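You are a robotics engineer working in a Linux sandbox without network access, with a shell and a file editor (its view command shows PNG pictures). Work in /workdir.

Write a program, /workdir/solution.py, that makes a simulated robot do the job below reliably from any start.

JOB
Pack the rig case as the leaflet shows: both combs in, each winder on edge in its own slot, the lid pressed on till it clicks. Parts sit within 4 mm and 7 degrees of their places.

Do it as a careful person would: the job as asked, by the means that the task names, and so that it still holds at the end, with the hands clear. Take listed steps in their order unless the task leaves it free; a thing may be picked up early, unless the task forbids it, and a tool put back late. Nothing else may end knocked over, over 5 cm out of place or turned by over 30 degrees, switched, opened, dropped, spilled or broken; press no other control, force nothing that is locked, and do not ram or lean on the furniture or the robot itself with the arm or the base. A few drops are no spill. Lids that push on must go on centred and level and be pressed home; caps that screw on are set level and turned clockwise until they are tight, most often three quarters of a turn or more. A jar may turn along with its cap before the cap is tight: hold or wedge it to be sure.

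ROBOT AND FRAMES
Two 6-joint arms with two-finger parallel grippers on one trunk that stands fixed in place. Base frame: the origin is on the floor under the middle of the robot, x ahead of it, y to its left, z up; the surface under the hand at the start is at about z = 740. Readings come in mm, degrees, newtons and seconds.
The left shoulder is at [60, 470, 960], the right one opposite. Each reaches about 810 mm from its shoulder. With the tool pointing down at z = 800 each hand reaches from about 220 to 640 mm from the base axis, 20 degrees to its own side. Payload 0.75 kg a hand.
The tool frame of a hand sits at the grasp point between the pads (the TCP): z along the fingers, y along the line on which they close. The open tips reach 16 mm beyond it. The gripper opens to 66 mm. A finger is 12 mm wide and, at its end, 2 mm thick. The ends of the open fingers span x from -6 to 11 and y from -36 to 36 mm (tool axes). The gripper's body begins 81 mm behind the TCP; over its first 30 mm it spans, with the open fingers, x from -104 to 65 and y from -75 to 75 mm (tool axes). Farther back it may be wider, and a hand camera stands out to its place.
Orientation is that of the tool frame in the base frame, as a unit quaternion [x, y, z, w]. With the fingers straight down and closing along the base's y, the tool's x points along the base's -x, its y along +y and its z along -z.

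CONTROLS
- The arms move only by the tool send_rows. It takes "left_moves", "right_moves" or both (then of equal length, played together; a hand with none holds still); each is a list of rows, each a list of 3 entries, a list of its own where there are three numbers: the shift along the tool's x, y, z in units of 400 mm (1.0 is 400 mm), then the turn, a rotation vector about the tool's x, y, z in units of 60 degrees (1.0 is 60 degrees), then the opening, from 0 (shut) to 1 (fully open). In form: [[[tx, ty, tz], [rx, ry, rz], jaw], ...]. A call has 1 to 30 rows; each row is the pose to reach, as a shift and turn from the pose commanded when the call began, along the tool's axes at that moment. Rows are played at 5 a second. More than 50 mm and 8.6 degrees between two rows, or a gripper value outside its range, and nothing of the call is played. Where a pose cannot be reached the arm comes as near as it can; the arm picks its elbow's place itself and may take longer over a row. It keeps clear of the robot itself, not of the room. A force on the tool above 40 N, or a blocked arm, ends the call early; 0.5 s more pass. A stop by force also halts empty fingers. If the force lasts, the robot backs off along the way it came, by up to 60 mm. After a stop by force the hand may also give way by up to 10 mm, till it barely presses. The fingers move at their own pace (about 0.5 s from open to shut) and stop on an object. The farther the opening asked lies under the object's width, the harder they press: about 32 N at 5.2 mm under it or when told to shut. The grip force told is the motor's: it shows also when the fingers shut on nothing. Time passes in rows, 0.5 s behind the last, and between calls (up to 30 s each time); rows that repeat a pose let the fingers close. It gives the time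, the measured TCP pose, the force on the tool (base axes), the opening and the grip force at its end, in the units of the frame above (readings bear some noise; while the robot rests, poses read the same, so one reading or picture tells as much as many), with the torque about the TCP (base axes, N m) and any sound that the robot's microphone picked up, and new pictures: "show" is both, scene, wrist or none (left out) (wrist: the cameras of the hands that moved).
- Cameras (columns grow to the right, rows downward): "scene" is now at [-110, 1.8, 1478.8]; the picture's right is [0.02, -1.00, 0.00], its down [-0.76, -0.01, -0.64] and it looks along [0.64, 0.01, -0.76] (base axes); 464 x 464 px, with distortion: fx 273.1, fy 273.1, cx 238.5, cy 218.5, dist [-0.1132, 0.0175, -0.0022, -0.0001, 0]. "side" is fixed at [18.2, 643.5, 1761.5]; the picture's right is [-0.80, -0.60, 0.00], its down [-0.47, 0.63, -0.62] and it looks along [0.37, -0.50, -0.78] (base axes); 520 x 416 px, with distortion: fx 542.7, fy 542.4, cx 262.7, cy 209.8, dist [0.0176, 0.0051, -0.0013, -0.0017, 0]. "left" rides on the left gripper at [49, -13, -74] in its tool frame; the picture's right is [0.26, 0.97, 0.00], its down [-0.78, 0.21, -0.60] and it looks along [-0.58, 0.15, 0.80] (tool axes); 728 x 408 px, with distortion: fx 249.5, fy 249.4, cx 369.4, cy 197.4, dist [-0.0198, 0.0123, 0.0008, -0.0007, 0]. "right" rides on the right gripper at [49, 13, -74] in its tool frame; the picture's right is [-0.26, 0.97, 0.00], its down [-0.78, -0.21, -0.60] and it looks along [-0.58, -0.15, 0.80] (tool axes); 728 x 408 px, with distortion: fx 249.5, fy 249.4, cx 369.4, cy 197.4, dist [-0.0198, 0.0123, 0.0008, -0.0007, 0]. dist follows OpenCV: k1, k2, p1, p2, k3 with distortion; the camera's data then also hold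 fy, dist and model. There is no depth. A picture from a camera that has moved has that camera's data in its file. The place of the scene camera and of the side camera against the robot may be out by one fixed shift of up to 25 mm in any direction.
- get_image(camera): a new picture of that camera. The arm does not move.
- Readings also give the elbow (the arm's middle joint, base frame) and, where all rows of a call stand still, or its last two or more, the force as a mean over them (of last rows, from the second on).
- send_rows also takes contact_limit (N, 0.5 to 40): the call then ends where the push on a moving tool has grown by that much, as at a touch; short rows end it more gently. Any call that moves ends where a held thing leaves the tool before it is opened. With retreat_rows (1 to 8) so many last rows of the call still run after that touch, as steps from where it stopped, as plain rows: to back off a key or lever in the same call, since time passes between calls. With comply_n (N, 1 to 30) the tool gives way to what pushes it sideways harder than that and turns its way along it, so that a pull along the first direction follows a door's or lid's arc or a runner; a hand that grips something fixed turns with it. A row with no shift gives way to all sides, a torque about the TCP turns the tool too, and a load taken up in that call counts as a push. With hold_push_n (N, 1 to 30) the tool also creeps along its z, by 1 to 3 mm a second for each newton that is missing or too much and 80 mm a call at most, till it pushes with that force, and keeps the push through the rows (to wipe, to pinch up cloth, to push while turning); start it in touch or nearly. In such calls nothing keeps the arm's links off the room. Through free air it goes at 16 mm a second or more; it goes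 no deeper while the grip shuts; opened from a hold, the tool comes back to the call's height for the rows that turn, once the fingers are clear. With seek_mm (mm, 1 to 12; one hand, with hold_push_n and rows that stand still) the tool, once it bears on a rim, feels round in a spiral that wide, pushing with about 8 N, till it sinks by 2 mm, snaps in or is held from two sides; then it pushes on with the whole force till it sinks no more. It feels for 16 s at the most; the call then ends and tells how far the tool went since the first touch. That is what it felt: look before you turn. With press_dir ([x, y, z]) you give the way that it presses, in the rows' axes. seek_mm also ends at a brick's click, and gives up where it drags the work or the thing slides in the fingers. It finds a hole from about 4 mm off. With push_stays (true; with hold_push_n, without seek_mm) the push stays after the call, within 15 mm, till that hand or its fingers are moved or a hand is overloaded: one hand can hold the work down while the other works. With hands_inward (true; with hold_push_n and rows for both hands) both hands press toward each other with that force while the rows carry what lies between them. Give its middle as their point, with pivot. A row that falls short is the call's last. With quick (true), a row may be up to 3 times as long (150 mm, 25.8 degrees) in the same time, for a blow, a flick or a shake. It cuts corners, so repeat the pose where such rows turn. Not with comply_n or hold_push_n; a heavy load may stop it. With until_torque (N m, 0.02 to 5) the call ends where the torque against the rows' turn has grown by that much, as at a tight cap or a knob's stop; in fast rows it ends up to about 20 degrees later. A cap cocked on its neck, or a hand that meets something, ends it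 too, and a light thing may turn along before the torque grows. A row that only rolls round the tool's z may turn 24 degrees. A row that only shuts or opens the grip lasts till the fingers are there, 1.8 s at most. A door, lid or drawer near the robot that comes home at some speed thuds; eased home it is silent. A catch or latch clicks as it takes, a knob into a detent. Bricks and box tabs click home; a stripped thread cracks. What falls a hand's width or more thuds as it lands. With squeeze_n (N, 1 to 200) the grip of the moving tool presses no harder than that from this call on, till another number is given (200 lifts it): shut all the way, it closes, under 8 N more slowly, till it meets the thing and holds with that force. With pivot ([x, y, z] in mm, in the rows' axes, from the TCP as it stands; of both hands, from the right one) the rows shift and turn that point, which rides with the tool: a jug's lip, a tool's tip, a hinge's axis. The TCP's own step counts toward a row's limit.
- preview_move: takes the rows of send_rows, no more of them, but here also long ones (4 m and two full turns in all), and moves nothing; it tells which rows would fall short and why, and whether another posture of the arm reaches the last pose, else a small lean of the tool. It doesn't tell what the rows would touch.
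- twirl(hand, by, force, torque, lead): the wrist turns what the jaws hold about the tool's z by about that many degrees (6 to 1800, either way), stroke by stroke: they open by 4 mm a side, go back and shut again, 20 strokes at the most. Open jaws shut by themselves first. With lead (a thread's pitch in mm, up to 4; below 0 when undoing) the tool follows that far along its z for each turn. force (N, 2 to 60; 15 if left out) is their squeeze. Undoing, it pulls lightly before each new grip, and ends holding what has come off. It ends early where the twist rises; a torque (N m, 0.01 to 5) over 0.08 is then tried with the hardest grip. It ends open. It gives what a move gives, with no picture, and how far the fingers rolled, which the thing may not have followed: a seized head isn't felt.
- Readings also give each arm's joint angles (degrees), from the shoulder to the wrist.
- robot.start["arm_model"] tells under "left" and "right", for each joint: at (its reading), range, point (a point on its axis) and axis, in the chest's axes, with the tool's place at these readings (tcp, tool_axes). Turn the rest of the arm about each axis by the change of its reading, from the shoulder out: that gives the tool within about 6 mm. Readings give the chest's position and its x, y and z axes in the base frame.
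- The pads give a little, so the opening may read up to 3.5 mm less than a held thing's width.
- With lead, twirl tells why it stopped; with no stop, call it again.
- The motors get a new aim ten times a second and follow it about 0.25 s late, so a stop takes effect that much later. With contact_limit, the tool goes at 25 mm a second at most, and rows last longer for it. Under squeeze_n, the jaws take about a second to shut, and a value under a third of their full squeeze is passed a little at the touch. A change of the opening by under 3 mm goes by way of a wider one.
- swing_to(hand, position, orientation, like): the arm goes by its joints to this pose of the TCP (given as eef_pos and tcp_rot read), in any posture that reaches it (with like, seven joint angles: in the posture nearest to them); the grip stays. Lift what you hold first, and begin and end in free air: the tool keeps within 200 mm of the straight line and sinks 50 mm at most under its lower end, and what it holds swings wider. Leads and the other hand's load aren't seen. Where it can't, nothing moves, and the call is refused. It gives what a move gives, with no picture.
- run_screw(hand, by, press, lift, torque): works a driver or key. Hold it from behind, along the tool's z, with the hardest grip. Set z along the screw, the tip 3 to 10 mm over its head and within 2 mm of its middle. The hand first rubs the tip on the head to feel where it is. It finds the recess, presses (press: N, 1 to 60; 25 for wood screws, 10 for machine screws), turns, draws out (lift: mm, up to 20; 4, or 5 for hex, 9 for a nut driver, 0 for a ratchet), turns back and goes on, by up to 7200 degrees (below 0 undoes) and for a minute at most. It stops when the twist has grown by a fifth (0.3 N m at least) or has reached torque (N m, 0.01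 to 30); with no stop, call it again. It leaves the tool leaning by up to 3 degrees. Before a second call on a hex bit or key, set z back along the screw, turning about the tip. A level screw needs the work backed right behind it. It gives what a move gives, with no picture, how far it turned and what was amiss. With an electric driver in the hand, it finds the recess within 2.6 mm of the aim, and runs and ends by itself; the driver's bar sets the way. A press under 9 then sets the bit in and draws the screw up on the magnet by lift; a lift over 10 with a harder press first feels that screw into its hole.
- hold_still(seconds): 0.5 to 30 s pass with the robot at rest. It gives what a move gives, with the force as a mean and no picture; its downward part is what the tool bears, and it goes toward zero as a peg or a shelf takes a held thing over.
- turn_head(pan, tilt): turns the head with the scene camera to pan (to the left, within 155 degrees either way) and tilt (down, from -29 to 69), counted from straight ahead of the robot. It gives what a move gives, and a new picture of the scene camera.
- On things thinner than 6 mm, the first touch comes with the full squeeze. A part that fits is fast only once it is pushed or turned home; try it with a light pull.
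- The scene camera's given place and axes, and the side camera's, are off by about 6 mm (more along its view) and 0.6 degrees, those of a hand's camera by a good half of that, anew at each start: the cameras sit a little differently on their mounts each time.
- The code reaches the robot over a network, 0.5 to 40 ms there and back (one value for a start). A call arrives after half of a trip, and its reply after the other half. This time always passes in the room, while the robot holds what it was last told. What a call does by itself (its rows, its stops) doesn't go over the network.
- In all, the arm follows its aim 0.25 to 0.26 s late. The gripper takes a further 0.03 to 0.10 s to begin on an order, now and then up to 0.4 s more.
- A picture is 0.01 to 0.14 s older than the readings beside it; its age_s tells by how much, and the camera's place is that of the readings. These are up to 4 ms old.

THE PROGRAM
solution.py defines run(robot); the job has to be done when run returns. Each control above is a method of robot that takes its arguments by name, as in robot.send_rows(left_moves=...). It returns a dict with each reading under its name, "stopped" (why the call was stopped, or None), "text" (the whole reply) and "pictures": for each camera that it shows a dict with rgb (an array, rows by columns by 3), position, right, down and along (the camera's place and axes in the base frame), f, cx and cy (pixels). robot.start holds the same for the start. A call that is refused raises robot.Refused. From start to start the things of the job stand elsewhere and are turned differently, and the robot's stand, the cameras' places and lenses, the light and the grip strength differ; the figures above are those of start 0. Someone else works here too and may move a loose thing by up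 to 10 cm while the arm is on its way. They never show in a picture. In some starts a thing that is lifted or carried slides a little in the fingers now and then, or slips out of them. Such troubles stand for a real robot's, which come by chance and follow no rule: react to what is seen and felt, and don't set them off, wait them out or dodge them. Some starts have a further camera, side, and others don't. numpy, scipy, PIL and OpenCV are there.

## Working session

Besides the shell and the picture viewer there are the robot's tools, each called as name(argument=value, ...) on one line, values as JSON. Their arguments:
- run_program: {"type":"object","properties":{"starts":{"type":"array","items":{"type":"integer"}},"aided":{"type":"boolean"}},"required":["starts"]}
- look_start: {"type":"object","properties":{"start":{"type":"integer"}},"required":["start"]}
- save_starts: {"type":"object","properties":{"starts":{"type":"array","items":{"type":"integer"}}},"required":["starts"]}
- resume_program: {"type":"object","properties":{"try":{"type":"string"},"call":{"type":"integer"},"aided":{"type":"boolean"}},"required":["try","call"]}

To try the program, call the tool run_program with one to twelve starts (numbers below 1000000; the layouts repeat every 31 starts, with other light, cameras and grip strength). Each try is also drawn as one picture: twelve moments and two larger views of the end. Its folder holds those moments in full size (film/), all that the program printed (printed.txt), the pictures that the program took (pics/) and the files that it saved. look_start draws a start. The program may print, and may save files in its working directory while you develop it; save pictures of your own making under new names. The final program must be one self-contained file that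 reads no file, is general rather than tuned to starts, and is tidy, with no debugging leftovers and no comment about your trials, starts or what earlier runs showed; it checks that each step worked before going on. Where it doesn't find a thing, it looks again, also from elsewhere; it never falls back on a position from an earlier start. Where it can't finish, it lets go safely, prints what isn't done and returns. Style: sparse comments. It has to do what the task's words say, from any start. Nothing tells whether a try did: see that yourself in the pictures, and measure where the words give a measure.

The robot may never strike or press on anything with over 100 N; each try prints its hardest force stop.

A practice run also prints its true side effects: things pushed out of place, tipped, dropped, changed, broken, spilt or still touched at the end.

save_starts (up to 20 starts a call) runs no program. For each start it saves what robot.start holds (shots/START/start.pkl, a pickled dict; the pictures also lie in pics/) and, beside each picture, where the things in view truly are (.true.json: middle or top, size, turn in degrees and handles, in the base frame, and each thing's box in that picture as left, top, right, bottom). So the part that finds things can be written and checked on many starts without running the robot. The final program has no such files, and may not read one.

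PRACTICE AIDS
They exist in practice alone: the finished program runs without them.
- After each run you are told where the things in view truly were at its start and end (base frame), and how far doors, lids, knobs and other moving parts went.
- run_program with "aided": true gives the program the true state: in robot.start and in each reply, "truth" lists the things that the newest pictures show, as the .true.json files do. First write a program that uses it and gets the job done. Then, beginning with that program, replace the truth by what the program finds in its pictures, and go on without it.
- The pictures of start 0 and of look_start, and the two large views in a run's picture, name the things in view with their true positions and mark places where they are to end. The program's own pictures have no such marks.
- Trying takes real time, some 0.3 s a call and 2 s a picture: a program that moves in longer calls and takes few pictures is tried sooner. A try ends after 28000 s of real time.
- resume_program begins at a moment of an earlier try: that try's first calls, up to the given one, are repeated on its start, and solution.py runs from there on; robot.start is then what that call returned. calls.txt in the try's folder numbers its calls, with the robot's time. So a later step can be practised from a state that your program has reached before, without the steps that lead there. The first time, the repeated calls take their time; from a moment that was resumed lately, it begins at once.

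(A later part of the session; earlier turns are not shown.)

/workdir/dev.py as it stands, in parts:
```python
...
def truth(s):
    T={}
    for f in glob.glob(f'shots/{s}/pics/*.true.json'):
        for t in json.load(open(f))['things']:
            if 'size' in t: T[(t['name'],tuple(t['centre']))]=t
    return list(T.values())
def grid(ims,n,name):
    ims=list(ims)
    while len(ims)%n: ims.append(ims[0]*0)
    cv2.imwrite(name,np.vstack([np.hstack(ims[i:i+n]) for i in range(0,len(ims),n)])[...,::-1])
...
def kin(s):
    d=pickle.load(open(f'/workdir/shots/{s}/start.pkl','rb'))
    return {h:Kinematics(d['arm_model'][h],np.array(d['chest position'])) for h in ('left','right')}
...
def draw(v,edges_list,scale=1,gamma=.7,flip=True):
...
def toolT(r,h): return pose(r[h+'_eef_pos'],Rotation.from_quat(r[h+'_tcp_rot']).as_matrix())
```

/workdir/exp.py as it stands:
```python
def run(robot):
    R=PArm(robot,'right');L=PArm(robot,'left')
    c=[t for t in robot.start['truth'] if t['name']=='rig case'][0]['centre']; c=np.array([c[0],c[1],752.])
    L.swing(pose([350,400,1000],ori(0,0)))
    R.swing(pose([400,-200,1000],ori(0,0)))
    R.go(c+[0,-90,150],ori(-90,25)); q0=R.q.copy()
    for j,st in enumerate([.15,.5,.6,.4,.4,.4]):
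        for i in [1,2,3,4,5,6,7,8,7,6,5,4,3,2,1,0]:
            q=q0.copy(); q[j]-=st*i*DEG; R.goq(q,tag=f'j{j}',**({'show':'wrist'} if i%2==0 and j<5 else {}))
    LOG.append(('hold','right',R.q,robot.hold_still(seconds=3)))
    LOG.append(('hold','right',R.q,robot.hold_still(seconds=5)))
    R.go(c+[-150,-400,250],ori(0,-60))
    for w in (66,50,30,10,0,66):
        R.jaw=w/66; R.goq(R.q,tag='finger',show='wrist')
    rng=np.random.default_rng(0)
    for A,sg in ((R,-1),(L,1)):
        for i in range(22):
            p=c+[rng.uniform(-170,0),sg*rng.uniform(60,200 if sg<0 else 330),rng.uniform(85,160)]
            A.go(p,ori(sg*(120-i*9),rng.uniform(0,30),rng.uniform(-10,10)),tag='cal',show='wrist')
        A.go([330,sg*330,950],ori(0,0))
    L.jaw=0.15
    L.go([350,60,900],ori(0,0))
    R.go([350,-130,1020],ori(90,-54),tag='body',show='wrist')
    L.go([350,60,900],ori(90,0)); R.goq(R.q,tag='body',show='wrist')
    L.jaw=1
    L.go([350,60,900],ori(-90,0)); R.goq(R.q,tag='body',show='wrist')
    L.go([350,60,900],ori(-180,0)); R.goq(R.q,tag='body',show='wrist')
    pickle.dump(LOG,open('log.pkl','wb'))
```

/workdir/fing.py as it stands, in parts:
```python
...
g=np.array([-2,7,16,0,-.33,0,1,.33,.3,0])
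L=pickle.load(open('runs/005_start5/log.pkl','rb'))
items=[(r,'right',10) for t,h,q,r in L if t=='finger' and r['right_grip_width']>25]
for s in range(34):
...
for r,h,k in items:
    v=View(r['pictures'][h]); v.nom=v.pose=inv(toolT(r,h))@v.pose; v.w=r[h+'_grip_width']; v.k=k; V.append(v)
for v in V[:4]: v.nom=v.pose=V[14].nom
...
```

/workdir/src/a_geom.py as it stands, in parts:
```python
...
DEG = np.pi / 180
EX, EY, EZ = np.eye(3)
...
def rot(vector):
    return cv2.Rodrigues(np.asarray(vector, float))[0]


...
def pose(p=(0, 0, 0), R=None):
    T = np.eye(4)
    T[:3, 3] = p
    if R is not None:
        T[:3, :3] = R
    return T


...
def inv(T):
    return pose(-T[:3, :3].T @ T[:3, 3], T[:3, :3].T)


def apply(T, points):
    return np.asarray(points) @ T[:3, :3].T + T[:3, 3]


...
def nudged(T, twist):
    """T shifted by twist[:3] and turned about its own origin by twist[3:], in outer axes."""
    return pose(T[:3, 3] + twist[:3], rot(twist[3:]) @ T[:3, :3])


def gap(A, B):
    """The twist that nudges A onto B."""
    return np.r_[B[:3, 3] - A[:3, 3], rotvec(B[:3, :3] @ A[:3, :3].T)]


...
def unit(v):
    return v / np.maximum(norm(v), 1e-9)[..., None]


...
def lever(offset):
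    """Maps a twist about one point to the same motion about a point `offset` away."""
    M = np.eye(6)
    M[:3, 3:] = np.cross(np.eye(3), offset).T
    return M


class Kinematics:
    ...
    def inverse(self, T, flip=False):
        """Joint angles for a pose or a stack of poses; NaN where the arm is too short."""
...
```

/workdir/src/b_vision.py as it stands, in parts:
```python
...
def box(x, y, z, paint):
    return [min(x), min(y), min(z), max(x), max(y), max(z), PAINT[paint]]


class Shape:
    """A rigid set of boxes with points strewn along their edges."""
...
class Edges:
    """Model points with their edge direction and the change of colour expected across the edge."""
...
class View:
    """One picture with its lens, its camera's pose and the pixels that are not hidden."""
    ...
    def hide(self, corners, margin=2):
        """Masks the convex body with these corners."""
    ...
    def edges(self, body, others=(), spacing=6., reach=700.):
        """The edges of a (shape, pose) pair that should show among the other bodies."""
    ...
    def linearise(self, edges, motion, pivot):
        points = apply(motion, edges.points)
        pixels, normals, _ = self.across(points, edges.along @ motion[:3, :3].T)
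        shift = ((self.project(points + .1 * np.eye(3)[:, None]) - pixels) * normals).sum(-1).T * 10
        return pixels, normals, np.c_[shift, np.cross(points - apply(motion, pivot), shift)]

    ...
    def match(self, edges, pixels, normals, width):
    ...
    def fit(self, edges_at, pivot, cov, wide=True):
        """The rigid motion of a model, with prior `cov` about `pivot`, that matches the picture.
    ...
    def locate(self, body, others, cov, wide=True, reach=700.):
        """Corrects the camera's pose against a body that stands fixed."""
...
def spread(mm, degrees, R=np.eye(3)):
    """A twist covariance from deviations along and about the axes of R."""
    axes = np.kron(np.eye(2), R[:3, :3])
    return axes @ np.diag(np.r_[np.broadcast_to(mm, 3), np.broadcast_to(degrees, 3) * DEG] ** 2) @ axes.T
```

View /workdir/v/a.png

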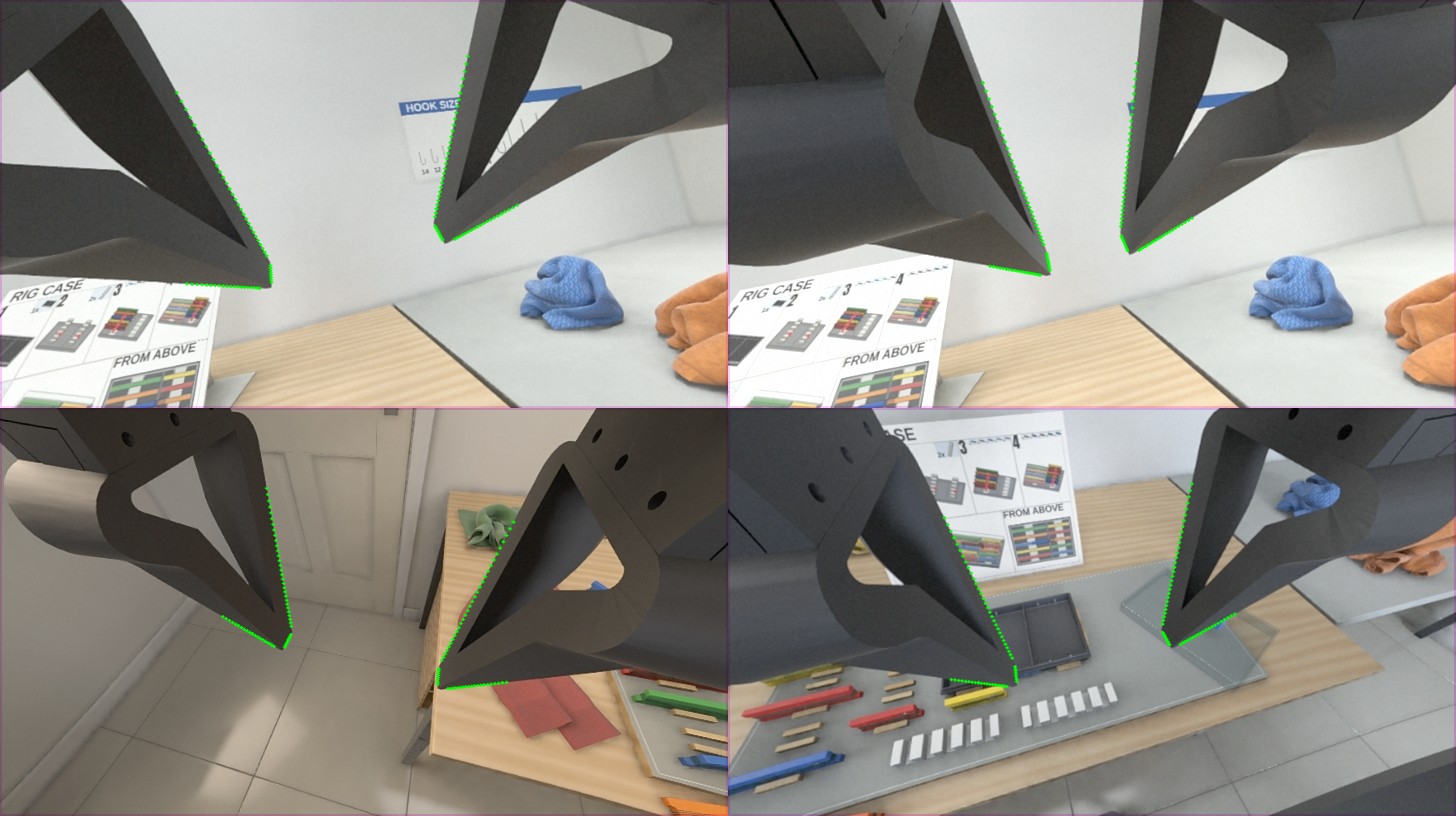

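```bash
cd /workdir; cat > src/c_fingers.py <<'E'


# ---------------------------------------------------------------- the gripper

TIP = np.array([3., 0, 15.6])


def finger_edges(width):
    """The outline of both fingers as their own camera sees it, in the tool's frame."""
    points, along, change = [], [], []
    back, front = np.array([-1.75, width / 2 - .06, 15.55]), np.array([7.86, width / 2 - .06, 15.5])
    inner, outer, thick = np.array([-.356, .098, -1]), np.array([.206, .421, -1]), 2.7 * EY
    for side in (-1, 1):
        for a, b, n in ((back + 55 * inner, back + 3 * inner, 30),
                        (.85 * back + .15 * front, .15 * back + .85 * front, 8),
                        (front + thick + 2 * outer, front + thick + 26 * outer, 20)):
            points.append(np.linspace(a, b, n) * [1, side, 1])
            along.append(np.tile(unit(b - a) * [1, side, 1], (n, 1)))
            change.append(np.tile(side * EX, (n, 1)))
    return Edges(np.vstack(points), np.vstack(along), np.vstack(change))


def finger_hulls(width):
    """Convex pieces that cover the fingers; each row is a level z with its x and y spans."""
    blade = [(15.8, -2, 8.2, 0, 2.9), (-55, -27, 23, 6.5, 32.5)]
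    knuckle = [(-16, 0, 15, 2.8, 16), (-40, 0, 29, 5, 25), (-55, 0, 29, 6, 29), (-80, -29, 24, 5, 34)]
    return [np.array([(x, side * (width / 2 + y), z) for z, x0, x1, y0, y1 in piece for x in (x0, x1) for y in (y0, y1)])
            for side in (-1, 1) for piece in (blade, knuckle)]
E
cat >> dev.py <<'E'
exec(open('/workdir/src/c_fingers.py').read())
def mountfit(r,h):
    v=View(r['pictures'][h]); nom=v.pose=inv(toolT(r,h))@v.pose; e=finger_edges(r[h+'_grip_width'])
    f=v.fit(lambda m:Edges(apply(m,e.points),e.along@m[:3,:3].T,e.change),v.pose[:3,3],spread([2.5,2.5,4.5],.25,v.pose))
    return nom,inv(f.motion)@nom
E
cat > bun.py <<'E'
from dev import *
import time,sys,os
G=dict(fx=76.5,fy=119.5,f0=13,f1=15,wx=72.5,wy=115.5,wt=2,floor=2,dy=-23.5,dt=1,dh=20,cl=45.5,cs=-69,rg=16,rt=2,rl=6,rh=14,
 li=6,lw=1.5,lx=-125,sx=-91,ly=312,sy=190,bg=6,bt=6,bl=20,bs=20,bh=8,kx=73,kt=6,ky=80,kl=20,ey=116,el=50)
if os.path.exists('G.json'): G.update(json.load(open('G.json')))
def kit(g):
    globals().update(g)
    B=[box((-235,600),(-600,700),(-40,-12),'table'),box((-185,135),(-390,390),(-12,0),'board'),box((-wx+.1,wx-.1),(-wy+.1,wy-.1),(0,floor),'case'),box((-wx+1,wx-1),(dy-dt,dy+dt),(0,dh),'case')]
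    for s in (-1,1):
        B+=[box((-25+s*(160-li),-25+s*(160-li-lw)),(-390+li,390-li),(-.1,.02),'line'),box((-185+li,135-li),(s*(390-li),s*(390-li-lw)),(-.1,.02),'line')]
        B+=[box((s*wx,s*(wx-wt)),(-wy,wy),(0,24),'case'),box((-wx,wx),(s*wy,s*(wy-wt)),(0,24),'case')]
        B+=[box((s*fx,s*(wx-1)),(-fy,fy),(f0,f1),'case'),box((-fx,fx),(s*fy,s*(wy-1)),(f0,f1),'case')]
        B+=[box((-el,el),(s*ey,s*(ey+kt)),(0,bh),'block')]
        for t in (-1,1):
            B+=[box((s*kx,s*(kx+kt)),(t*ky-kl,t*ky+kl),(0,bh),'block')]
            B+=[box((s*(wx-wt),s*(wx-wt-rl)),(c+t*rg,c+t*(rg+rt)),(1,rh),'rib') for c in (cl,cs)]
        for k in range(5):
            for x,y,l in ((lx,ly,bl),(sx,sy,bs)):
                B+=[box((x+46*k+s*bg,x+46*k+s*(bg+bt)),(y-l,y+l),(0,bh),'block')]
    return np.array(B)
def load():
    V=[]
    for s,run in ((1,'004_start1'),(5,'005_start5')):
        L=pickle.load(open(f'runs/{run}/log.pkl','rb')); st=pickle.load(open(f'shots/{s}/start.pkl','rb')); K=kin(s)
        c=[t for t in truth(s) if t['name']=='rig case'][0]['centre']; C=pose([c[0],c[1],752])
        M={h:mountfit(st,h) for h in ('left','right')}
        if s==1: L=[('cal',list(b[1]['pictures'])[0],None,{**a[1],'pictures':b[1]['pictures']}) for a,b in zip(L,L[1:]) if a[0]=='swing']
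        for t,h,q,r in L:
            if h in r['pictures'] and t not in('finger','body'):
                v=View(r['pictures'][h]); v.read=v.pose@inv(M[h][0]); v.pose=M[h][1]; v.M=M[h][1]
                for H in finger_hulls(r[h+'_grip_width']): v.hide(H)
                v.pose=v.read@v.M; v.C=C; v.s=s; v.h=h; v.tag=t; v.q=K[h].inverse(v.read); v.qc=q; v.k=K[h]; V.append(v)
    return V
if __name__=='__main__':
    V=[v for v in load() if v.tag=='cal']; S=Shape(kit(G)); ims=[]
    for i,v in enumerate(V):
        t=time.time(); Lv=lever(v.pose[:3,3]-v.read[:3,3])
        f=v.locate((S,v.C),[],Lv@spread(8,2.5)@Lv.T); v.pose=f.pose; g=gap(v.read,v.pose@inv(v.M))
        print(i,v.h[0],g[:3].round(),(g[3:]/DEG).round(1),f.matched,round(f.share,2),round(time.time()-t,2),end=' | ')
        if i in (0,1,3,12,16,45): ims.append(draw(v,[(v.project and v.edges((S,v.C)).points,(0,255,0))],1.25))
    grid(ims,2,'v/a.png')
E
export OMP_NUM_THREADS=1; python3 bun.py
```

```text
0 r [ 5. -1.  0.] [-1.6  0.9 -1.6] 226 0.61 0.08 | 1 r [ 3. -2. -1.] [-1.6  0.3 -1.5] 148 0.64 0.07 | 2 r [ 1. -2. -2.] [-1.3  1.4 -1. ] 116 0.61 0.06 | 3 r [-1. -0. -3.] [-1.4  1.6 -0.6] 146 0.73 0.06 | 4 r [-1. -0. -2.] [-1.4  1.4 -0.6] 120 0.62 0.06 | 5 r [-0. -0.  2.] [-0.6  0.2 -0.7] 121 0.77 0.03 | 6 r [ 1. -2. -4.] [-0.7  1.4 -0.8] 117 0.75 0.03 | 7 r [ 3. -2. -1.] [-1.5  0.  -1.5] 215 0.66 0.06 | 8 r [ 1. -1.  1.] [-2.1  0.4 -1.5] 125 0.53 0.06 | 9 r [-1.  1.  1.] [-1.2  0.7 -1.3] 112 0.66 0.03 | 10 r [-2.  0. -1.] [-0.8  0.4 -1.2] 84 0.77 0.02 | 11 r [-3. -0.  2.] [ 0.  -0.2 -1.5] 94 0.74 0.02 | 12 l [4. 1. 2.] [ 3.8  1.5 -3.2] 205 0.46 0.06 | 13 l [ 4. -9. -0.] [ 3.3 -1.8 -3.9] 137 0.28 0.05 | 14 l [ 5.  4. 15.] [ 4.2  5.2 -2.5] 158 0.36 0.05 | 15 l [  7. -13.  -2.] [ 3.2 -0.6 -3.7] 145 0.25 0.07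 | 16 l [4. 1. 5.] [ 0.1  0.8 -3.3] 152 0.34 0.06 | 17 r [-1. -5. -1.] [-0.6  1.3  1.6] 155 0.66 0.05 | 18 r [ 0. -4. -0.] [0.3 1.9 1.8] 158 0.53 0.06 | 19 r [-5. -6. -2.] [-0.9  1.2  2.1] 133 0.62 0.05 | 20 r [ 3.  0. -0.] [-0.9  1.9  1.1] 65 0.52 0.03 | 21 r [3. 0. 5.] [0.1 0.9 1.3] 92 0.54 0.04 | 22 r [ 4. -1.  4.] [1.2 2.  1.4] 148 0.55 0.05 | 23 r [ 2. -4.  1.] [0.3 1.8 1.1] 81 0.5 0.04 | 24 r [ 4. -2.  4.] [1.1 1.4 1.5] 91 0.55 0.04 | 25 r [ 1. -4. -0.] [-0.3  2.1  1. ] 135 0.53 0.05 | 26 r [ -4. -11.  -6.] [-0.7  3.6  1.6] 114 0.6 0.05 | 27 r [13.  2. 10.] [0.6 1.  1.3] 180 0.71 0.06 | 28 r [ 5. -4.  1.] [-0.7  2.6  1.1] 137 0.45 0.06 | 29 r [ 5. -4.  2.] [-0.2  2.8  1.4] 185 0.54 0.07 | 30 r [ 2. -5.  1.] [0.2 2.1 1.9] 282 0.67 0.09 | 31 r [ 6. -0.  3.] [0.5 3.1 1.6] 184 0.61 0.05 | 32 r [ 1. -4.  1.] [0.2 1.8 1.5] 182 0.57 0.06 | 33 r [ 3. -4. -1.] [-0.8  2.5  0.7] 179 0.64 0.06 | 34 r [ 1. -1.  2.] [-0.5  3.4  0.1] 124 0.66 0.04 | 35 r [ 1. -7.  0.] [-0.8  2.4  0.6] 288 0.53 0.09 | 36 l [-2.  4. -1.] [-1.7  1.6  1.5] 219 0.5 0.07 | 37 l [ 6. -4.  5.] [-1.4  0.6  2.9] 174 0.4 0.05 | 38 l [ 3. -2.  3.] [-1.9  1.6  2.5] 171 0.42 0.05 | 39 l [-3.  3.  0.] [-3.3 -0.5  2.6] 128 0.4 0.04 | 40 l [ 3. -3.  2.] [-1.6  2.   2.3] 220 0.41 0.06 | 41 l [ 5. -6.  6.] [-1.5  1.   2.9] 249 0.46 0.06 | 42 l [2. 1. 0.] [-2.3  2.4  2.4] 233 0.43 0.06 | 43 l [0. 6. 0.] [-2.2  2.   1.2] 292 0.59 0.07 | 44 l [ 2. -2.  3.] [-2.4  1.3  2.7] 160 0.43 0.05 | 45 l [-1. -1.  4.] [-3.3  0.2  2.1] 170 0.33 0.06 | 46 l [1. 1. 3.] [-1.7  1.   2.1] 212 0.42 0.06 | 47 l [ 1. -1.  2.] [-1.4  1.8  1.9] 333 0.54 0.08 | 48 l [ 3. -3.  1.] [-2.   1.2  3. ] 239 0.44 0.07 | 49 l [2. 1. 4.] [-3.4  2.3  0.6] 265 0.41 0.08 | 50 l [0. 2. 2.] [-1.9  2.2  1.1] 329 0.45 0.11 | 51 l [1. 0. 1.] [-1.9  2.3  2. ]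 323 0.52 0.07 | 52 l [ 2. -2.  2.] [-1.6  2.2  2.6] 347 0.48 0.08 | 53 l [2. 2. 2.] [-1.5  2.7  2.2] 350 0.5 0.09 | 54 l [ 1. -2.  2.] [-1.6  2.3  2.9] 271 0.44 0.07 | 55 l [-1.  5. -2.] [-1.2  2.   2.2] 219 0.36 0.08 | 56 l [-3. -4. -1.] [-0.4  0.6  2.2] 221 0.45 0.06 | 
```

View /workdir/v/a.png

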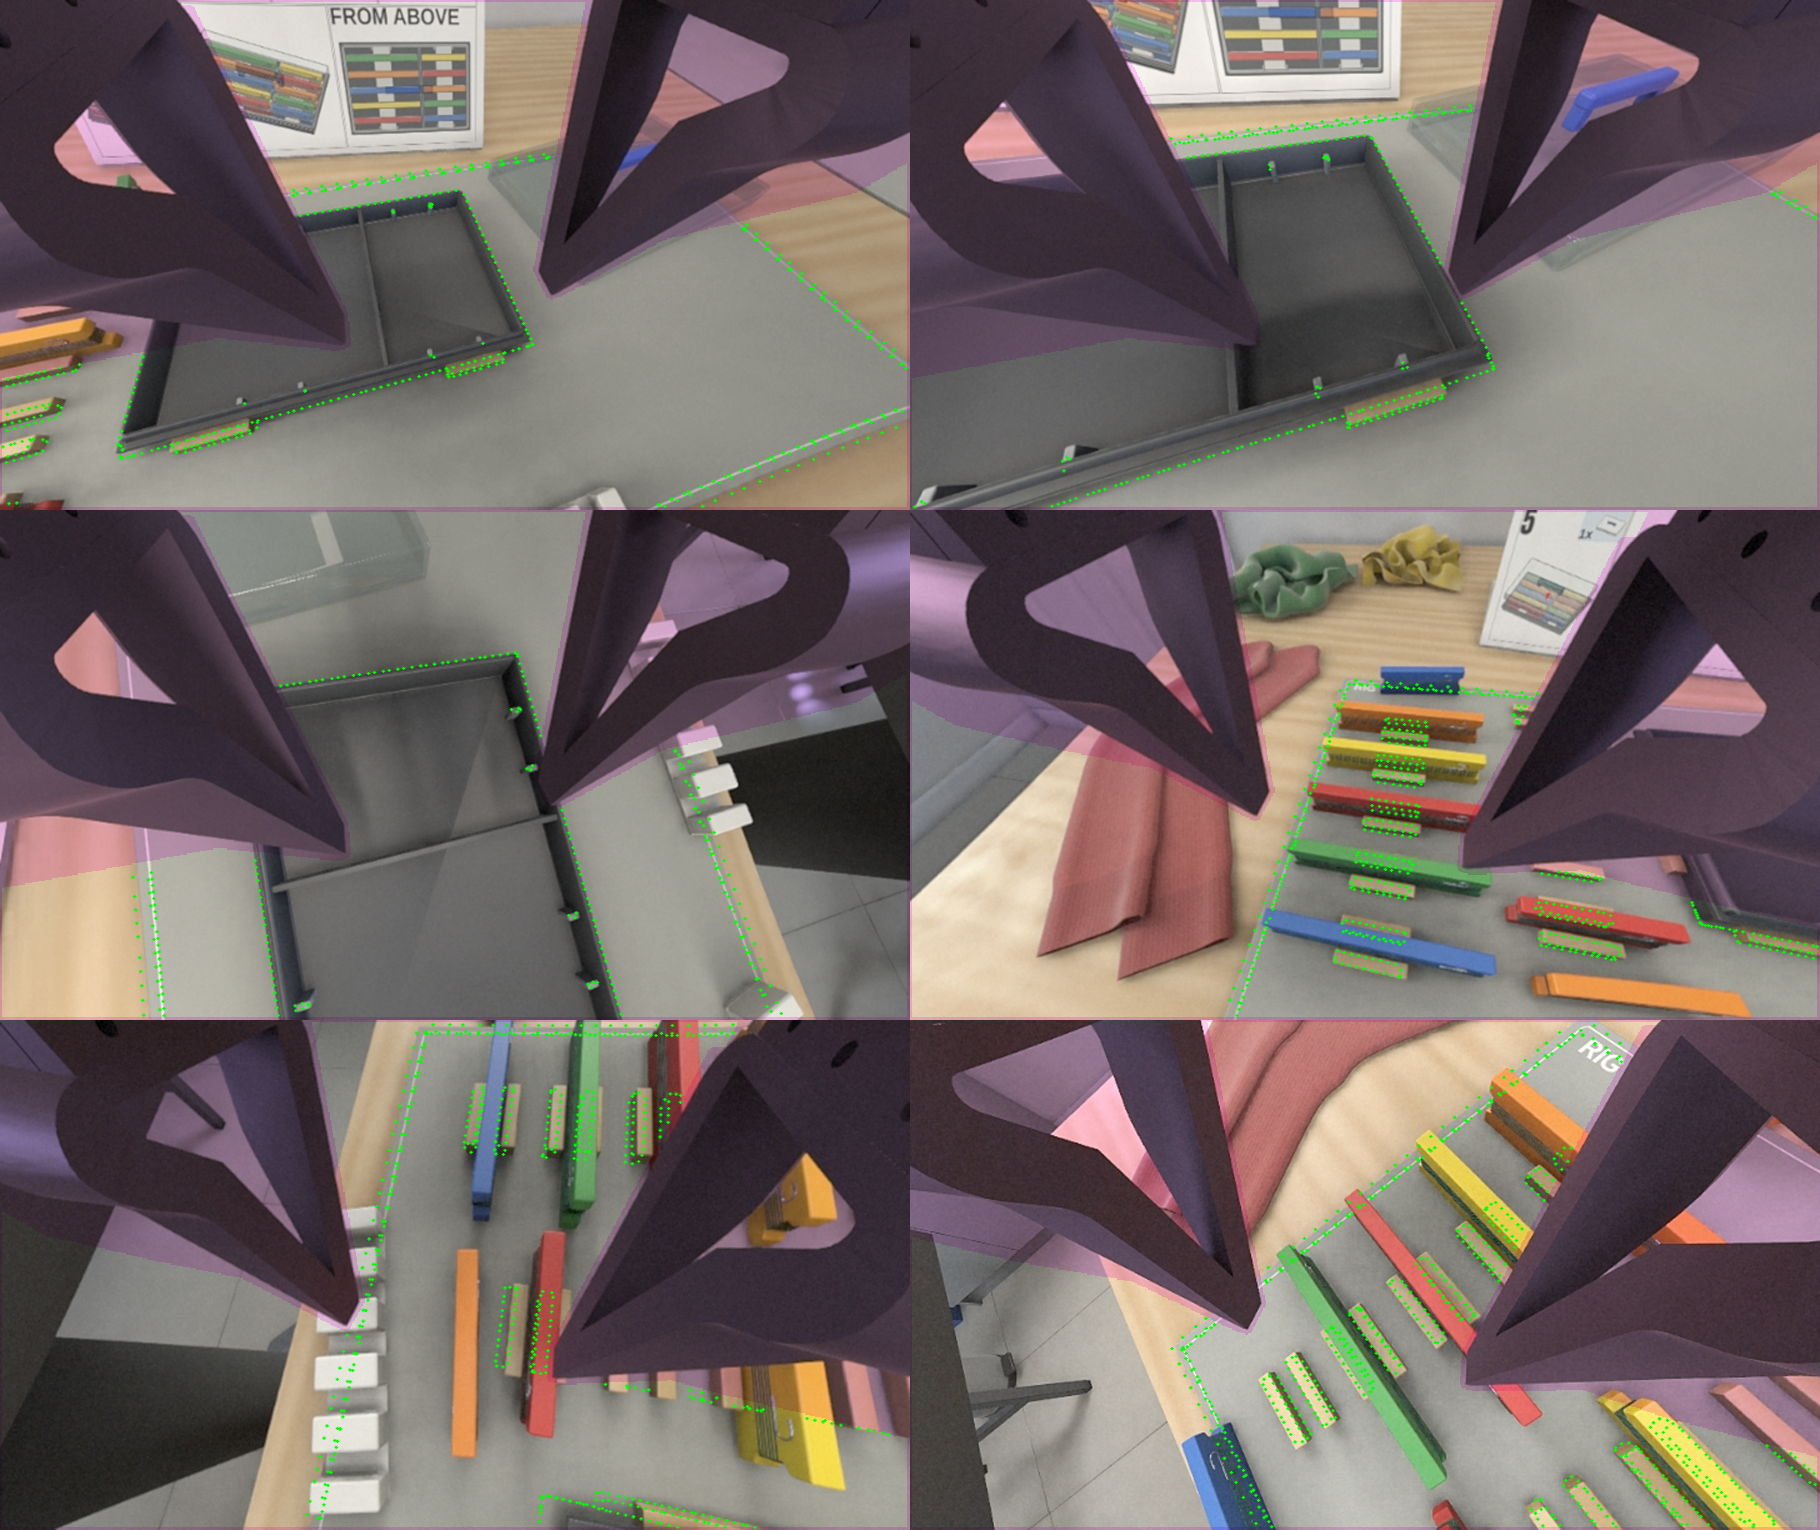

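```bash
cd /workdir; cat > bun2.py <<'E'
from bun import *
import bun
H=dict(rail=8,notch=6,wh=5,cp=25.6,sl=6,cb=2,cw=15,cL=69.5,ch=17,lh=26,hl=42,hw=5,hb=42,pl=8,pw=5,Ll=65,Ls=41.5)
for k in H: G.setdefault(k,H[k])
def parts(g,name):
    globals().update(g)
    if 'winder' in name:
        a=Ll if 'long' in name else Ls; c=name.split()[1]
        return np.array([box((-a,a),(-wh,wh),(s*15,s*(15-rail)),c) for s in(-1,1)]+[box((notch-a,a-notch),(-wh,wh),(rail-15,15-rail),c)])
    if 'comb' in name:
        e=[-cL]+[k*cp+s*sl for k in range(-2,3) for s in(-1,1)]+[cL]
        return np.array([box((-cL,cL),(-cw,cw),(-8.5,cb-8.5),'comb')]+[box(e[2*i:2*i+2],(-cw,cw),(cb-8.5,ch-8.5),'comb') for i in range(6)])
    return np.array([box((-119.5,119.5),(-76.5,76.5),(-25,lh-25),'lid'),box((-hl,hl),(-hw,hw),(hb-25,25),'blue')]+[box((s*hl,s*(hl-pl)),(-pw,pw),(lh-25,hb-25),'blue') for s in(-1,1)])
def things(s):
    out=[]
    for t in truth(s):
        n=t['name']
        if t['tilt'] or not('winder' in n or 'comb' in n or 'lid' in n): continue
        c=np.array(t['centre']); y=t['yaw']
        if 'comb' in n: y+=90; c[2]=760.5
        if s==1 and c[1]==-114: c[:2]=377,-164; y=90
        out.append([n,pose(c,rot(EZ*y*DEG)),y%90==0 and c[1]!=-164])
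    return out
if __name__=='__main__':
    V=[v for v in load() if v.tag=='cal']; TH={s:things(s) for s in(1,5)}
    names=[k for k in G if k not in('floor','dy','dt','dh','wt')]; g0=np.array([G[k] for k in names],float)
    free=[(s,i) for s in TH for i,t in enumerate(TH[s]) if not t[2]]
    n=len(names); N=n+6*len(free)+6*len(V)
    for it in range(7):
        def mk(f):
            S=Shape(f(G)); S.D=np.array([f({**G,k:G[k]+.01})[:,:6]-f(G)[:,:6] for k in names])/.01; return S
        S=mk(kit); SH={t[0]:mk(lambda g:parts(g,t[0])) for s in TH for t in TH[s]}
        Hs=np.zeros((N,N)); b=np.zeros(N); sh=[];rs=[]
        for vi,v in enumerate(V):
            B=[(S,v.C)]+[(SH[t[0]],t[1]) for t in TH[v.s]]; v.B=B
            if it in(0,3):
                v.pose=v.read@v.M; Lv=lever(v.pose[:3,3]-v.read[:3,3]); f=v.locate(B[0],B[1:],Lv@spread(6,2.5)@Lv.T); v.pose=f.pose; sh.append(f.share)
            for bi,body in enumerate(B):
                e=v.edges(body,B[:bi]+B[bi+1:],4,450 if bi==0 else 300)
                if len(e)<3: continue
                px,nr,J=v.linearise(e,np.eye(4),v.pose[:3,3]); wd=[4,3,2,2,1.5,1.2,1.2][it]
                o,st,_=v.match(e,px,nr,wd); w=st/(1+(o/(.7*wd))**2)**2; rs+=list(o[(st>0)&(abs(o)<1.5)])
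                A=np.zeros((len(e),N)); k=n+6*len(free)+6*vi; A[:,k:k+6]=-J
                s_=body[0]; D=s_.D[:,s_.box[e.index]]; fr=s_.fraction[e.index]; dX=(D[...,:3]*(1-fr)+D[...,3:]*fr)@body[1][:3,:3].T
                A[:,:n]=(dX*J[:,:3]).sum(-1).T
                if (v.s,bi-1) in free:
                    k=n+6*free.index((v.s,bi-1)); A[:,k:k+6]=v.linearise(e,np.eye(4),body[1][:3,3])[2]*[1,1,0,0,0,1]
                Hs+=A.T@(A*w[:,None]); b+=A.T@(w*o)
        Hs+=np.eye(N)*.3; d=np.linalg.solve(Hs,b)*1.3
        for k,x in zip(names,d): G[k]+=x
        for j,(s,i) in enumerate(free): TH[s][i][1]=nudged(TH[s][i][1],d[n+6*j:n+6*j+6])
        for vi,v in enumerate(V): k=n+6*len(free)+6*vi; v.pose=nudged(v.pose,d[k:k+6])
        print(it,np.std(rs),len(rs),np.percentile(sh,[0,10,50]) if sh else '')
    sd=np.sqrt(np.diag(np.linalg.inv(Hs)))
    print(' '.join(f'{k}={G[k]:.2f}({s:.2f})' for k,s in zip(names,sd)))
    json.dump(G,open('G.json','w'))
    grid([draw(v,[(v.edges(b,v.B[:i]+v.B[i+1:]).points,(0,255,0) if i==0 else (255,0,255)) for i,b in enumerate(v.B)],2)[y:y+500,280:1180] for v,y in ((V[8],0),(V[9],150),(V[15],250),(V[16],300))],2,'v/a.png')
E
export OMP_NUM_THREADS=1; python3 bun2.py;python3 bun2.py
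```

```text
0 0.6780612062546101 26443 [0.46 0.52 0.64]
1 0.5057787029653653 42662 
2 0.4366576056148578 44400 
3 0.4332721851767334 44432 [0.71 0.78 0.9 ]
4 0.39985479462814316 44991 
5 0.3936823969405786 45194 
6 0.39064973595934527 45162 
fx=76.47(0.04) fy=119.46(0.05) f0=14.88(0.15) f1=17.67(0.10) wx=72.23(0.04) wy=115.03(0.08) cl=45.67(0.07) cs=-68.82(0.06) rg=15.49(0.05) rt=2.98(0.07) rl=6.16(0.08) rh=15.91(0.08) li=4.73(0.03) lw=1.20(0.03) lx=-125.00(0.02) sx=-90.94(0.02) ly=312.65(0.05) sy=190.28(0.04) bg=6.22(0.02) bt=7.49(0.02) bl=21.85(0.04) bs=21.79(0.03) bh=7.71(0.03) kx=73.49(0.08) kt=7.89(0.08) ky=80.05(0.08) kl=19.86(0.07) ey=116.61(0.09) el=44.79(0.10) rail=8.24(0.09) notch=3.31(0.07) wh=4.43(0.01) cp=26.05(0.02) sl=5.58(0.02) cb=2.83(0.08) cw=14.83(0.02) cL=69.39(0.04) ch=16.46(0.05) lh=25.96(0.20) hl=43.91(0.16) hw=5.31(0.06) hb=41.03(0.18) pl=9.14(0.29) pw=4.46(0.11) Ll=64.64(0.04) Ls=41.20(0.04)
0 0.43735573235028513 43418 [0.67 0.79 0.91]
1 0.40984569216089467 45071 
2 0.3994603812802023 45354 
3 0.4273942444375716 44308 [0.64 0.8  0.91]
4 0.39739099220594415 44943 
5 0.39351221902447026 45068 
6 0.3928981927173269 44952 
fx=76.45(0.04) fy=119.48(0.05) f0=14.94(0.15) f1=17.67(0.10) wx=72.22(0.04) wy=115.03(0.08) cl=45.68(0.07) cs=-68.81(0.06) rg=15.49(0.05) rt=2.98(0.07) rl=6.17(0.08) rh=15.92(0.08) li=4.72(0.03) lw=1.20(0.03) lx=-125.00(0.02) sx=-90.93(0.02) ly=312.66(0.05) sy=190.29(0.04) bg=6.23(0.02) bt=7.49(0.02) bl=21.85(0.04) bs=21.79(0.03) bh=7.70(0.03) kx=73.45(0.09) kt=7.91(0.08) ky=80.04(0.08) kl=19.86(0.08) ey=116.59(0.09) el=44.78(0.10) rail=8.22(0.09) notch=3.30(0.08) wh=4.43(0.01) cp=26.05(0.02) sl=5.58(0.02) cb=2.81(0.08) cw=14.83(0.02) cL=69.38(0.04) ch=16.46(0.05) lh=25.91(0.21) hl=43.93(0.16) hw=5.31(0.06) hb=41.04(0.18) pl=9.22(0.30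) pw=4.45(0.12) Ll=64.64(0.04) Ls=41.20(0.04)
```

View /workdir/v/a.png

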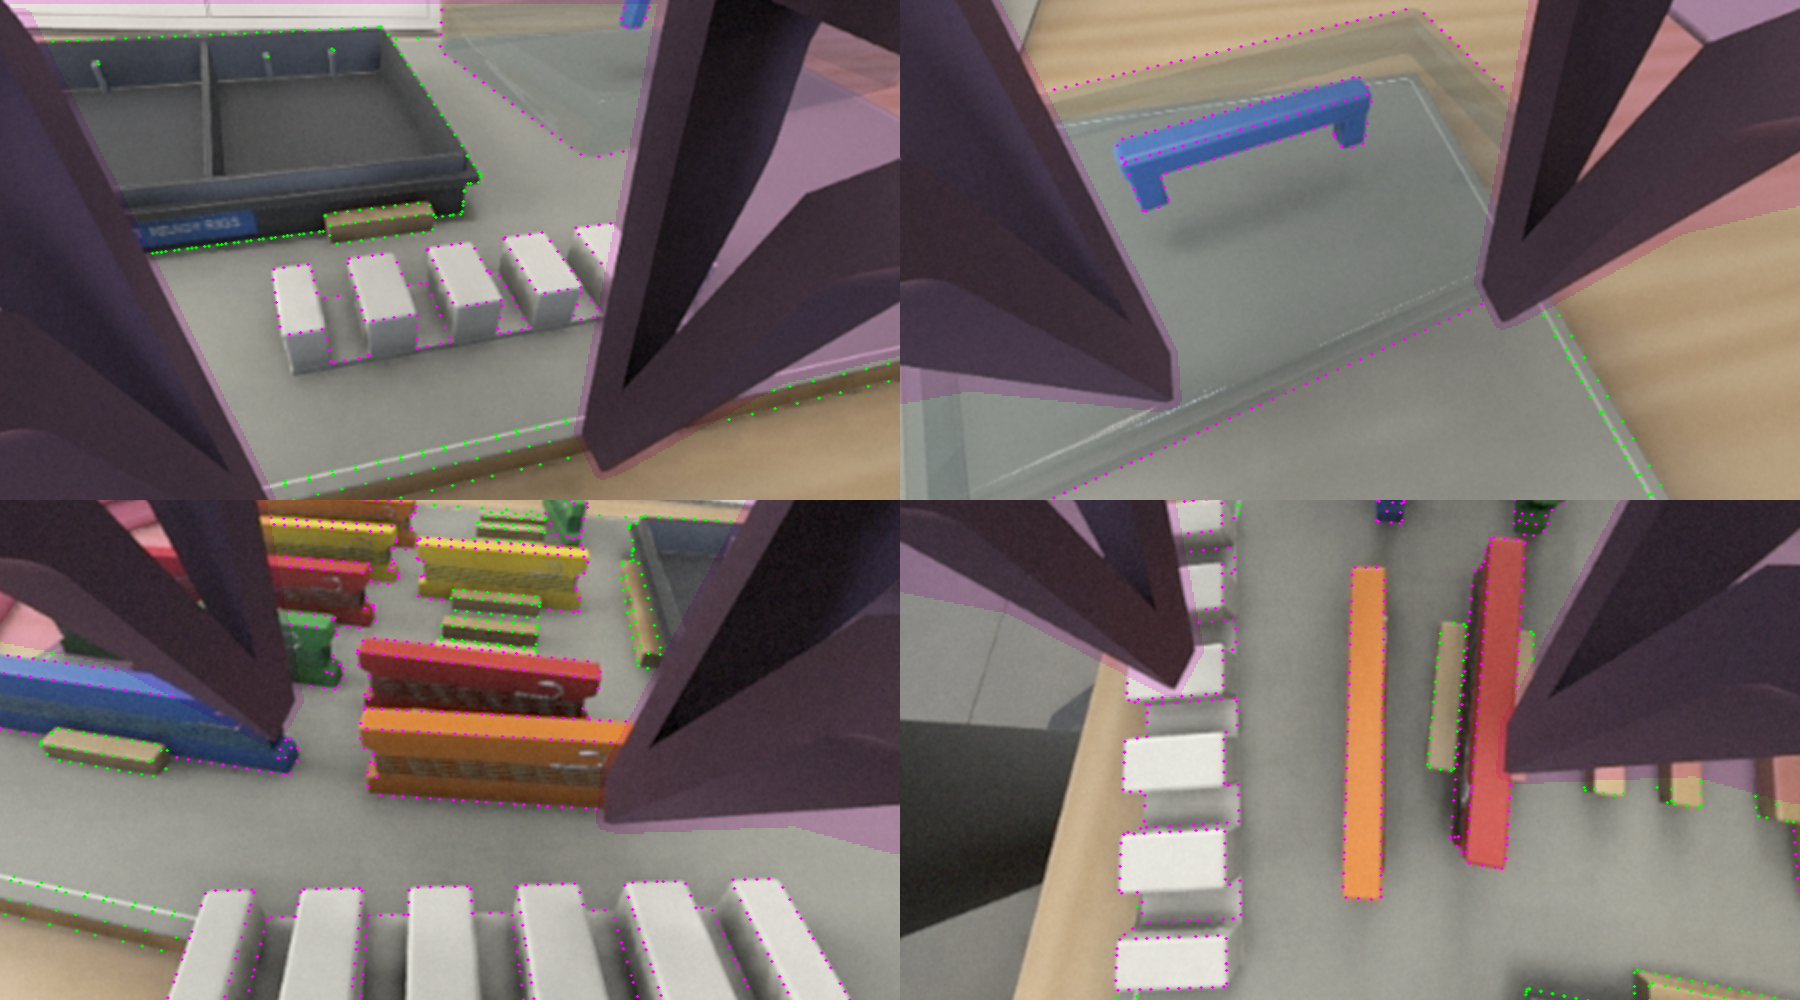

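```bash
cd /workdir; cat > kerr.py <<'E'
from bun2 import *
V=load(); TH={s:things(s) for s in(1,5)}; S=Shape(kit(G)); SH={t[0]:Shape(parts(G,t[0])) for s in TH for t in TH[s]}
for v in V:
    B=[(SH[t[0]],t[1]) for t in TH[v.s]]; Lv=lever(v.pose[:3,3]-v.read[:3,3]); f=v.locate((S,v.C),B,Lv@spread(6,2.5)@Lv.T); v.pose=f.pose
    f=v.locate((S,v.C),B,Lv@spread(6,2.5)@Lv.T,False); v.pose=f.pose; v.T=v.pose@inv(v.M); Li=np.linalg.inv(Lv); v.cov=Li@f.cov@Li.T; v.share=f.share
for j in range(5):
    E=[v for v in V if v.tag==f'j{j}']; q0=E[-1].qc[j]
    print(j,'cmd',np.array([v.qc[j]-q0 for v in E])/DEG,'read',np.array([v.q[j]-q0 for v in E])/DEG,'true-read',np.array([v.k.inverse(v.T)[j]-v.q[j] for v in E])/DEG)
E=[v for v in V if v.tag[0]=='j']; g=np.array([gap(v.read,v.T) for v in E])/[1,1,1,DEG,DEG,DEG]; print(g.mean(0),g.std(0),np.sqrt(np.diag(E[0].cov))/[1,1,1,DEG,DEG,DEG])
print((np.array([v.k.inverse(v.T)-v.q for v in E])/DEG).std(0))
for v in V:
    if v.tag=='cal' and v.s==5: print(v.h[0],np.round(v.q/DEG).astype(int),((v.k.inverse(v.T)-v.q)/DEG).round(1),gap(v.read,v.T)[:3].round(1),(gap(v.read,v.T)[3:]/DEG).round(1),round(np.sqrt(np.trace(v.cov[:3,:3])),1))
pickle.dump([dict(s=v.s,h=v.h,tag=v.tag,q=v.q,qc=v.qc,read=v.read,T=v.T,cov=v.cov) for v in V],open('kerr.pkl','wb'))
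E
python3 kerr.py
```

```text
0 cmd [-0.3 -0.6 -0.9 -1.2 -0.9 -0.6 -0.3  0. ] read [-0.06 -0.42 -0.64 -0.94 -0.96 -0.63 -0.37 -0.05] true-read [-1.01 -1.01 -1.02 -0.96 -0.98 -1.03 -1.02 -1.04]
1 cmd [-1. -2. -3. -4. -3. -2. -1.  0.] read [ 0.81  0.73  0.08 -1.11 -1.2  -1.28 -0.69  0.3 ] true-read [1.46 1.52 1.48 1.56 1.44 1.52 1.45 1.43]
2 cmd [-1.2 -2.4 -3.6 -4.8 -3.6 -2.4 -1.2  0. ] read [-0.54 -2.83 -3.37 -4.7  -4.21 -3.6  -1.6  -0.47] true-read [-2.83 -2.83 -2.91 -2.88 -2.93 -2.86 -2.83 -2.74]
3 cmd [-0.8 -1.6 -2.4 -3.2 -2.4 -1.6 -0.8  0. ] read [-0.77 -1.77 -2.37 -3.45 -2.8  -1.97 -1.27 -0.44] true-read [1.15 1.17 1.14 1.16 1.16 1.15 1.15 1.15]
4 cmd [-0.8 -1.6 -2.4 -3.2 -2.4 -1.6 -0.8  0. ] read [-0.38 -1.52 -2.21 -2.46 -2.56 -1.74 -0.54  0.14] true-read [3.58 0.89 0.83 3.65 3.5  3.59 3.56 3.52]
[ 1.9  -4.39  0.15  0.14  1.63  1.89] [1.28 0.16 0.49 0.06 0.31 0.04] [0.47 0.31 0.22 0.1  0.13 0.06]
[0.13 0.48 0.8  0.09 0.59 0.11]
r [ 41  44  65   6  73 159] [-1.1  1.3 -2.4  1.2  3.4 -2.4] [ 2.6 -5.7  0.5] [-0.3  2.4  1.2] 0.6
r [ 31  39  71  18  67 136] [-1.   1.6 -2.8  1.2  3.7 -2. ] [ 2.2 -3.7  0.4] [0.3 2.2 1.6] 0.6
r [ 43  60  24   4  99 145] [-1. nan nan nan nan nan] [ 1.5 -7.2 -0.1] [-0.5  2.5  1.7] 0.6
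r [ 41  18 105   7  52 130] [-0.4  0.9 -1.8  0.4  2.7 -1.4] [ 1.4 -0.5  1.5] [-0.7  1.5  1. ] 8.4
r [ 47  23  96  20  53 121] [-1.5  1.3 -2.1  1.3  3.8 -2.5] [ 4.2 -4.9 -0.1] [-0.6  2.5  1.4] 3.2
r [29 21 97 23 64 94] [-1.   1.6 -2.4  1.   3.6 -2. ] [ 2.6 -1.7  1.4] [0.6 2.3 1.6] 2.1
r [34 40 75 23 65 90] [-1.2  0.7 -1.3  1.4  2.6 -2.3] [ 1.9 -4.6  2.3] [0.9 1.6 1.4] 0.6
r [34 28 90 31 65 77] [-1.5  0.6 -1.8  1.6  3.3 -2.5] [ 4.6 -3.6  7.6] [1.6 1.5 1.5] 3.9
r [40 37 72 11 71 84] [-1.   0.7 -1.3  1.2  2.6 -2.1] [ 1.  -4.9  1. ] [0.1 2.  1.1] 0.9
r [ 41  66  16   1 106  80] [-1.1  2.  -2.5  1.3  4.1 -2.5] [ -3.8 -11.5  -5.5] [-0.9  3.8  1.7] 0.7
r [41 47 53  3 81 71] [-0.8  2.3 -6.7  0.8  4.5 -2.1] [10.3  1.9 12. ] [0.6 0.6 1.4] 0.5
r [44 24 94 11 60 60] [-1.   1.1 -1.8  0.7  3.2 -2. ] [ 2.3 -4.   0.2] [-0.8  2.1  1.2] 1.1
r [41 44 67 16 78 48] [-0.9  1.2 -2.2  0.8  3.3 -1.8] [ 2.1 -4.5  2. ] [-0.1  2.1  1.5] 0.4
r [39 45 52 13 87 41] [-0.9  1.8 -3.3  0.9  3.8 -1.9] [ 2.  -4.7  1.1] [-0.2  2.2  1.7] 0.6
r [ 31  49  55  12 102  25] [-0.8  1.6 -3.1  0.8  3.6 -1.9] [ 2.  -3.6  3.8] [0.7 2.4 1.5] 0.8
r [ 37  49  52  12 108  24] [-0.9  2.  -3.5  0.9  4.  -2. ] [ 3.2 -4.6  3.6] [0.4 2.7 1.4] 0.7
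r [39 39 65 -4 83  7] [-0.8  1.1 -1.8  0.8  2.8 -2. ] [ 0.4 -4.9  0.1] [-0.6  2.3  0.8] 1.4
r [ 36  62  35 -11 108  -5] [-0.8  1.9 -3.6  0.6  3.6 -2.6] [ 0.4 -5.   1.8] [0.  2.8 0.7] 1.4
r [ 45  35  72  -5  75 -23] [-1.   0.9 -1.4  0.9  2.5 -2.3] [ 1.6 -6.7 -0.6] [-0.9  2.2  0.9] 0.8
l [ -48   46   52    5   81 -169] [ 1.  -0.8  1.4 -2.6 -0.7 -0.1] [-1.5  2.6 -0.3] [-1.8  1.9  1.5] 0.5
l [-12  21 115 -37  46 -98] [ 1.   0.1 -0.1 -2.9  0.3  0. ] [ 4.3 -0.3  3. ] [-2.   0.6  2.9] 0.3
l [ -35   20   99  -18   56 -129] [ 1.2 -0.3  0.4 -3.  -0.   0. ] [0.8 0.4 2.6] [-2.1  1.6  2.6] 0.6
l [ -27   17  113   -7   54 -116] [ 1.1 -0.2  0.3 -2.8  0.1 -0.1] [-0.9 -0.7  0.8] [-1.8  1.1  3. ] 0.8
l [ -28   24   91  -18   65 -105] [ 1.1 -0.4  0.6 -2.8 -0.2 -0. ] [-0.1  0.1  2.5] [-2.2  1.3  2.4] 0.5
l [-16  20 106 -32  63 -75] [ 1.  -0.1  0.1 -2.8  0.2 -0.1] [ 3.  -1.4  4.6] [-2.2  0.8  2.7] 0.5
l [-32  24  89  -5  69 -96] [ 1.2 -0.3  0.6 -3.1 -0.2  0.1] [-1.6  0.3  0.8] [-2.4  1.6  2.3] 0.6
l [-39  48  48 -12  77 -94] [ 1.1 -0.8  1.5 -2.9 -0.6  0. ] [-0.6  2.3  1.8] [-2.1  1.9  1.5] 0.5
l [-39  29  97 -22  63 -77] [ 1.2 -0.1  0.2 -3.   0.4  0. ] [ 1.1 -1.2  3.1] [-1.7  1.9  2.8] 0.6
l [-15  38  80 -16  85 -52] [ 1.1 -0.2  0.5 -2.9 -0.1  0. ] [-0.1 -1.4  2.5] [-2.5  0.9  2.5] 0.4
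l [-29  35  83 -28  77 -49] [ 1.2 -0.2  0.5 -3.   0.2  0.2] [ 1.7 -0.1  3.9] [-2.2  1.6  2.4] 0.5
l [-37  37  70 -22  88 -54] [ 1.2 -0.4  0.9 -3.  -0.2  0.2] [-0.   0.3  3.5] [-2.2  1.9  2. ] 0.5
l [-19  16 112 -11  55 -24] [ 1.4  0.2 -0.2 -3.2  0.6  0.5] [ 0.9 -0.6  1.5] [-2.4  1.3  2.8] 0.5
l [-23  45  56 -16 103 -25] [ 1.2 -0.3  0.6 -2.9  0.1  0.2] [-0.3  0.9  3.1] [-2.5  1.4  1.6] 0.5
l [-35  66  25 -14 106 -30] [ 1.1 -0.9  1.8 -2.8 -0.5  0.2] [-0.4  1.9  2.6] [-2.2  1.9  1.1] 0.2
l [-42  32  79  -9  86 -25] [ 1.2 -0.1  0.2 -2.9  0.4  0.1] [-1.   0.2  1.8] [-1.8  2.2  2.1] 0.6
l [-37  21 101 -11  61  -7] [ 1.3  0.  -0.  -2.9  0.6  0.1] [-0.1  0.2  1.6] [-1.7  1.9  2.6] 0.4
l [-47  35  72  -3  79  -4] [ 1.2 -0.3  0.5 -2.9  0.1 -0. ] [-1.2  2.   0.5] [-1.6  2.2  2.1] 0.5
l [-23  33  90   3  75  27] [ 1.2  0.1 -0.1 -2.8  0.4  0.2] [-1.5  0.1 -0.3] [-2.   1.4  2.6] 0.3
l [-50  39  78  11  84   5] [ 1.3 -0.   0.2 -2.7  0.4 -0.1] [-2.3  2.9 -1.4] [-1.2  2.1  2.7] 0.4
l [-34  33  87  11  87  34] [ 1.1  0.1 -0.1 -2.6  0.5 -0. ] [-3.2  0.4 -0.9] [-1.6  1.6  2.5] 0.5
```

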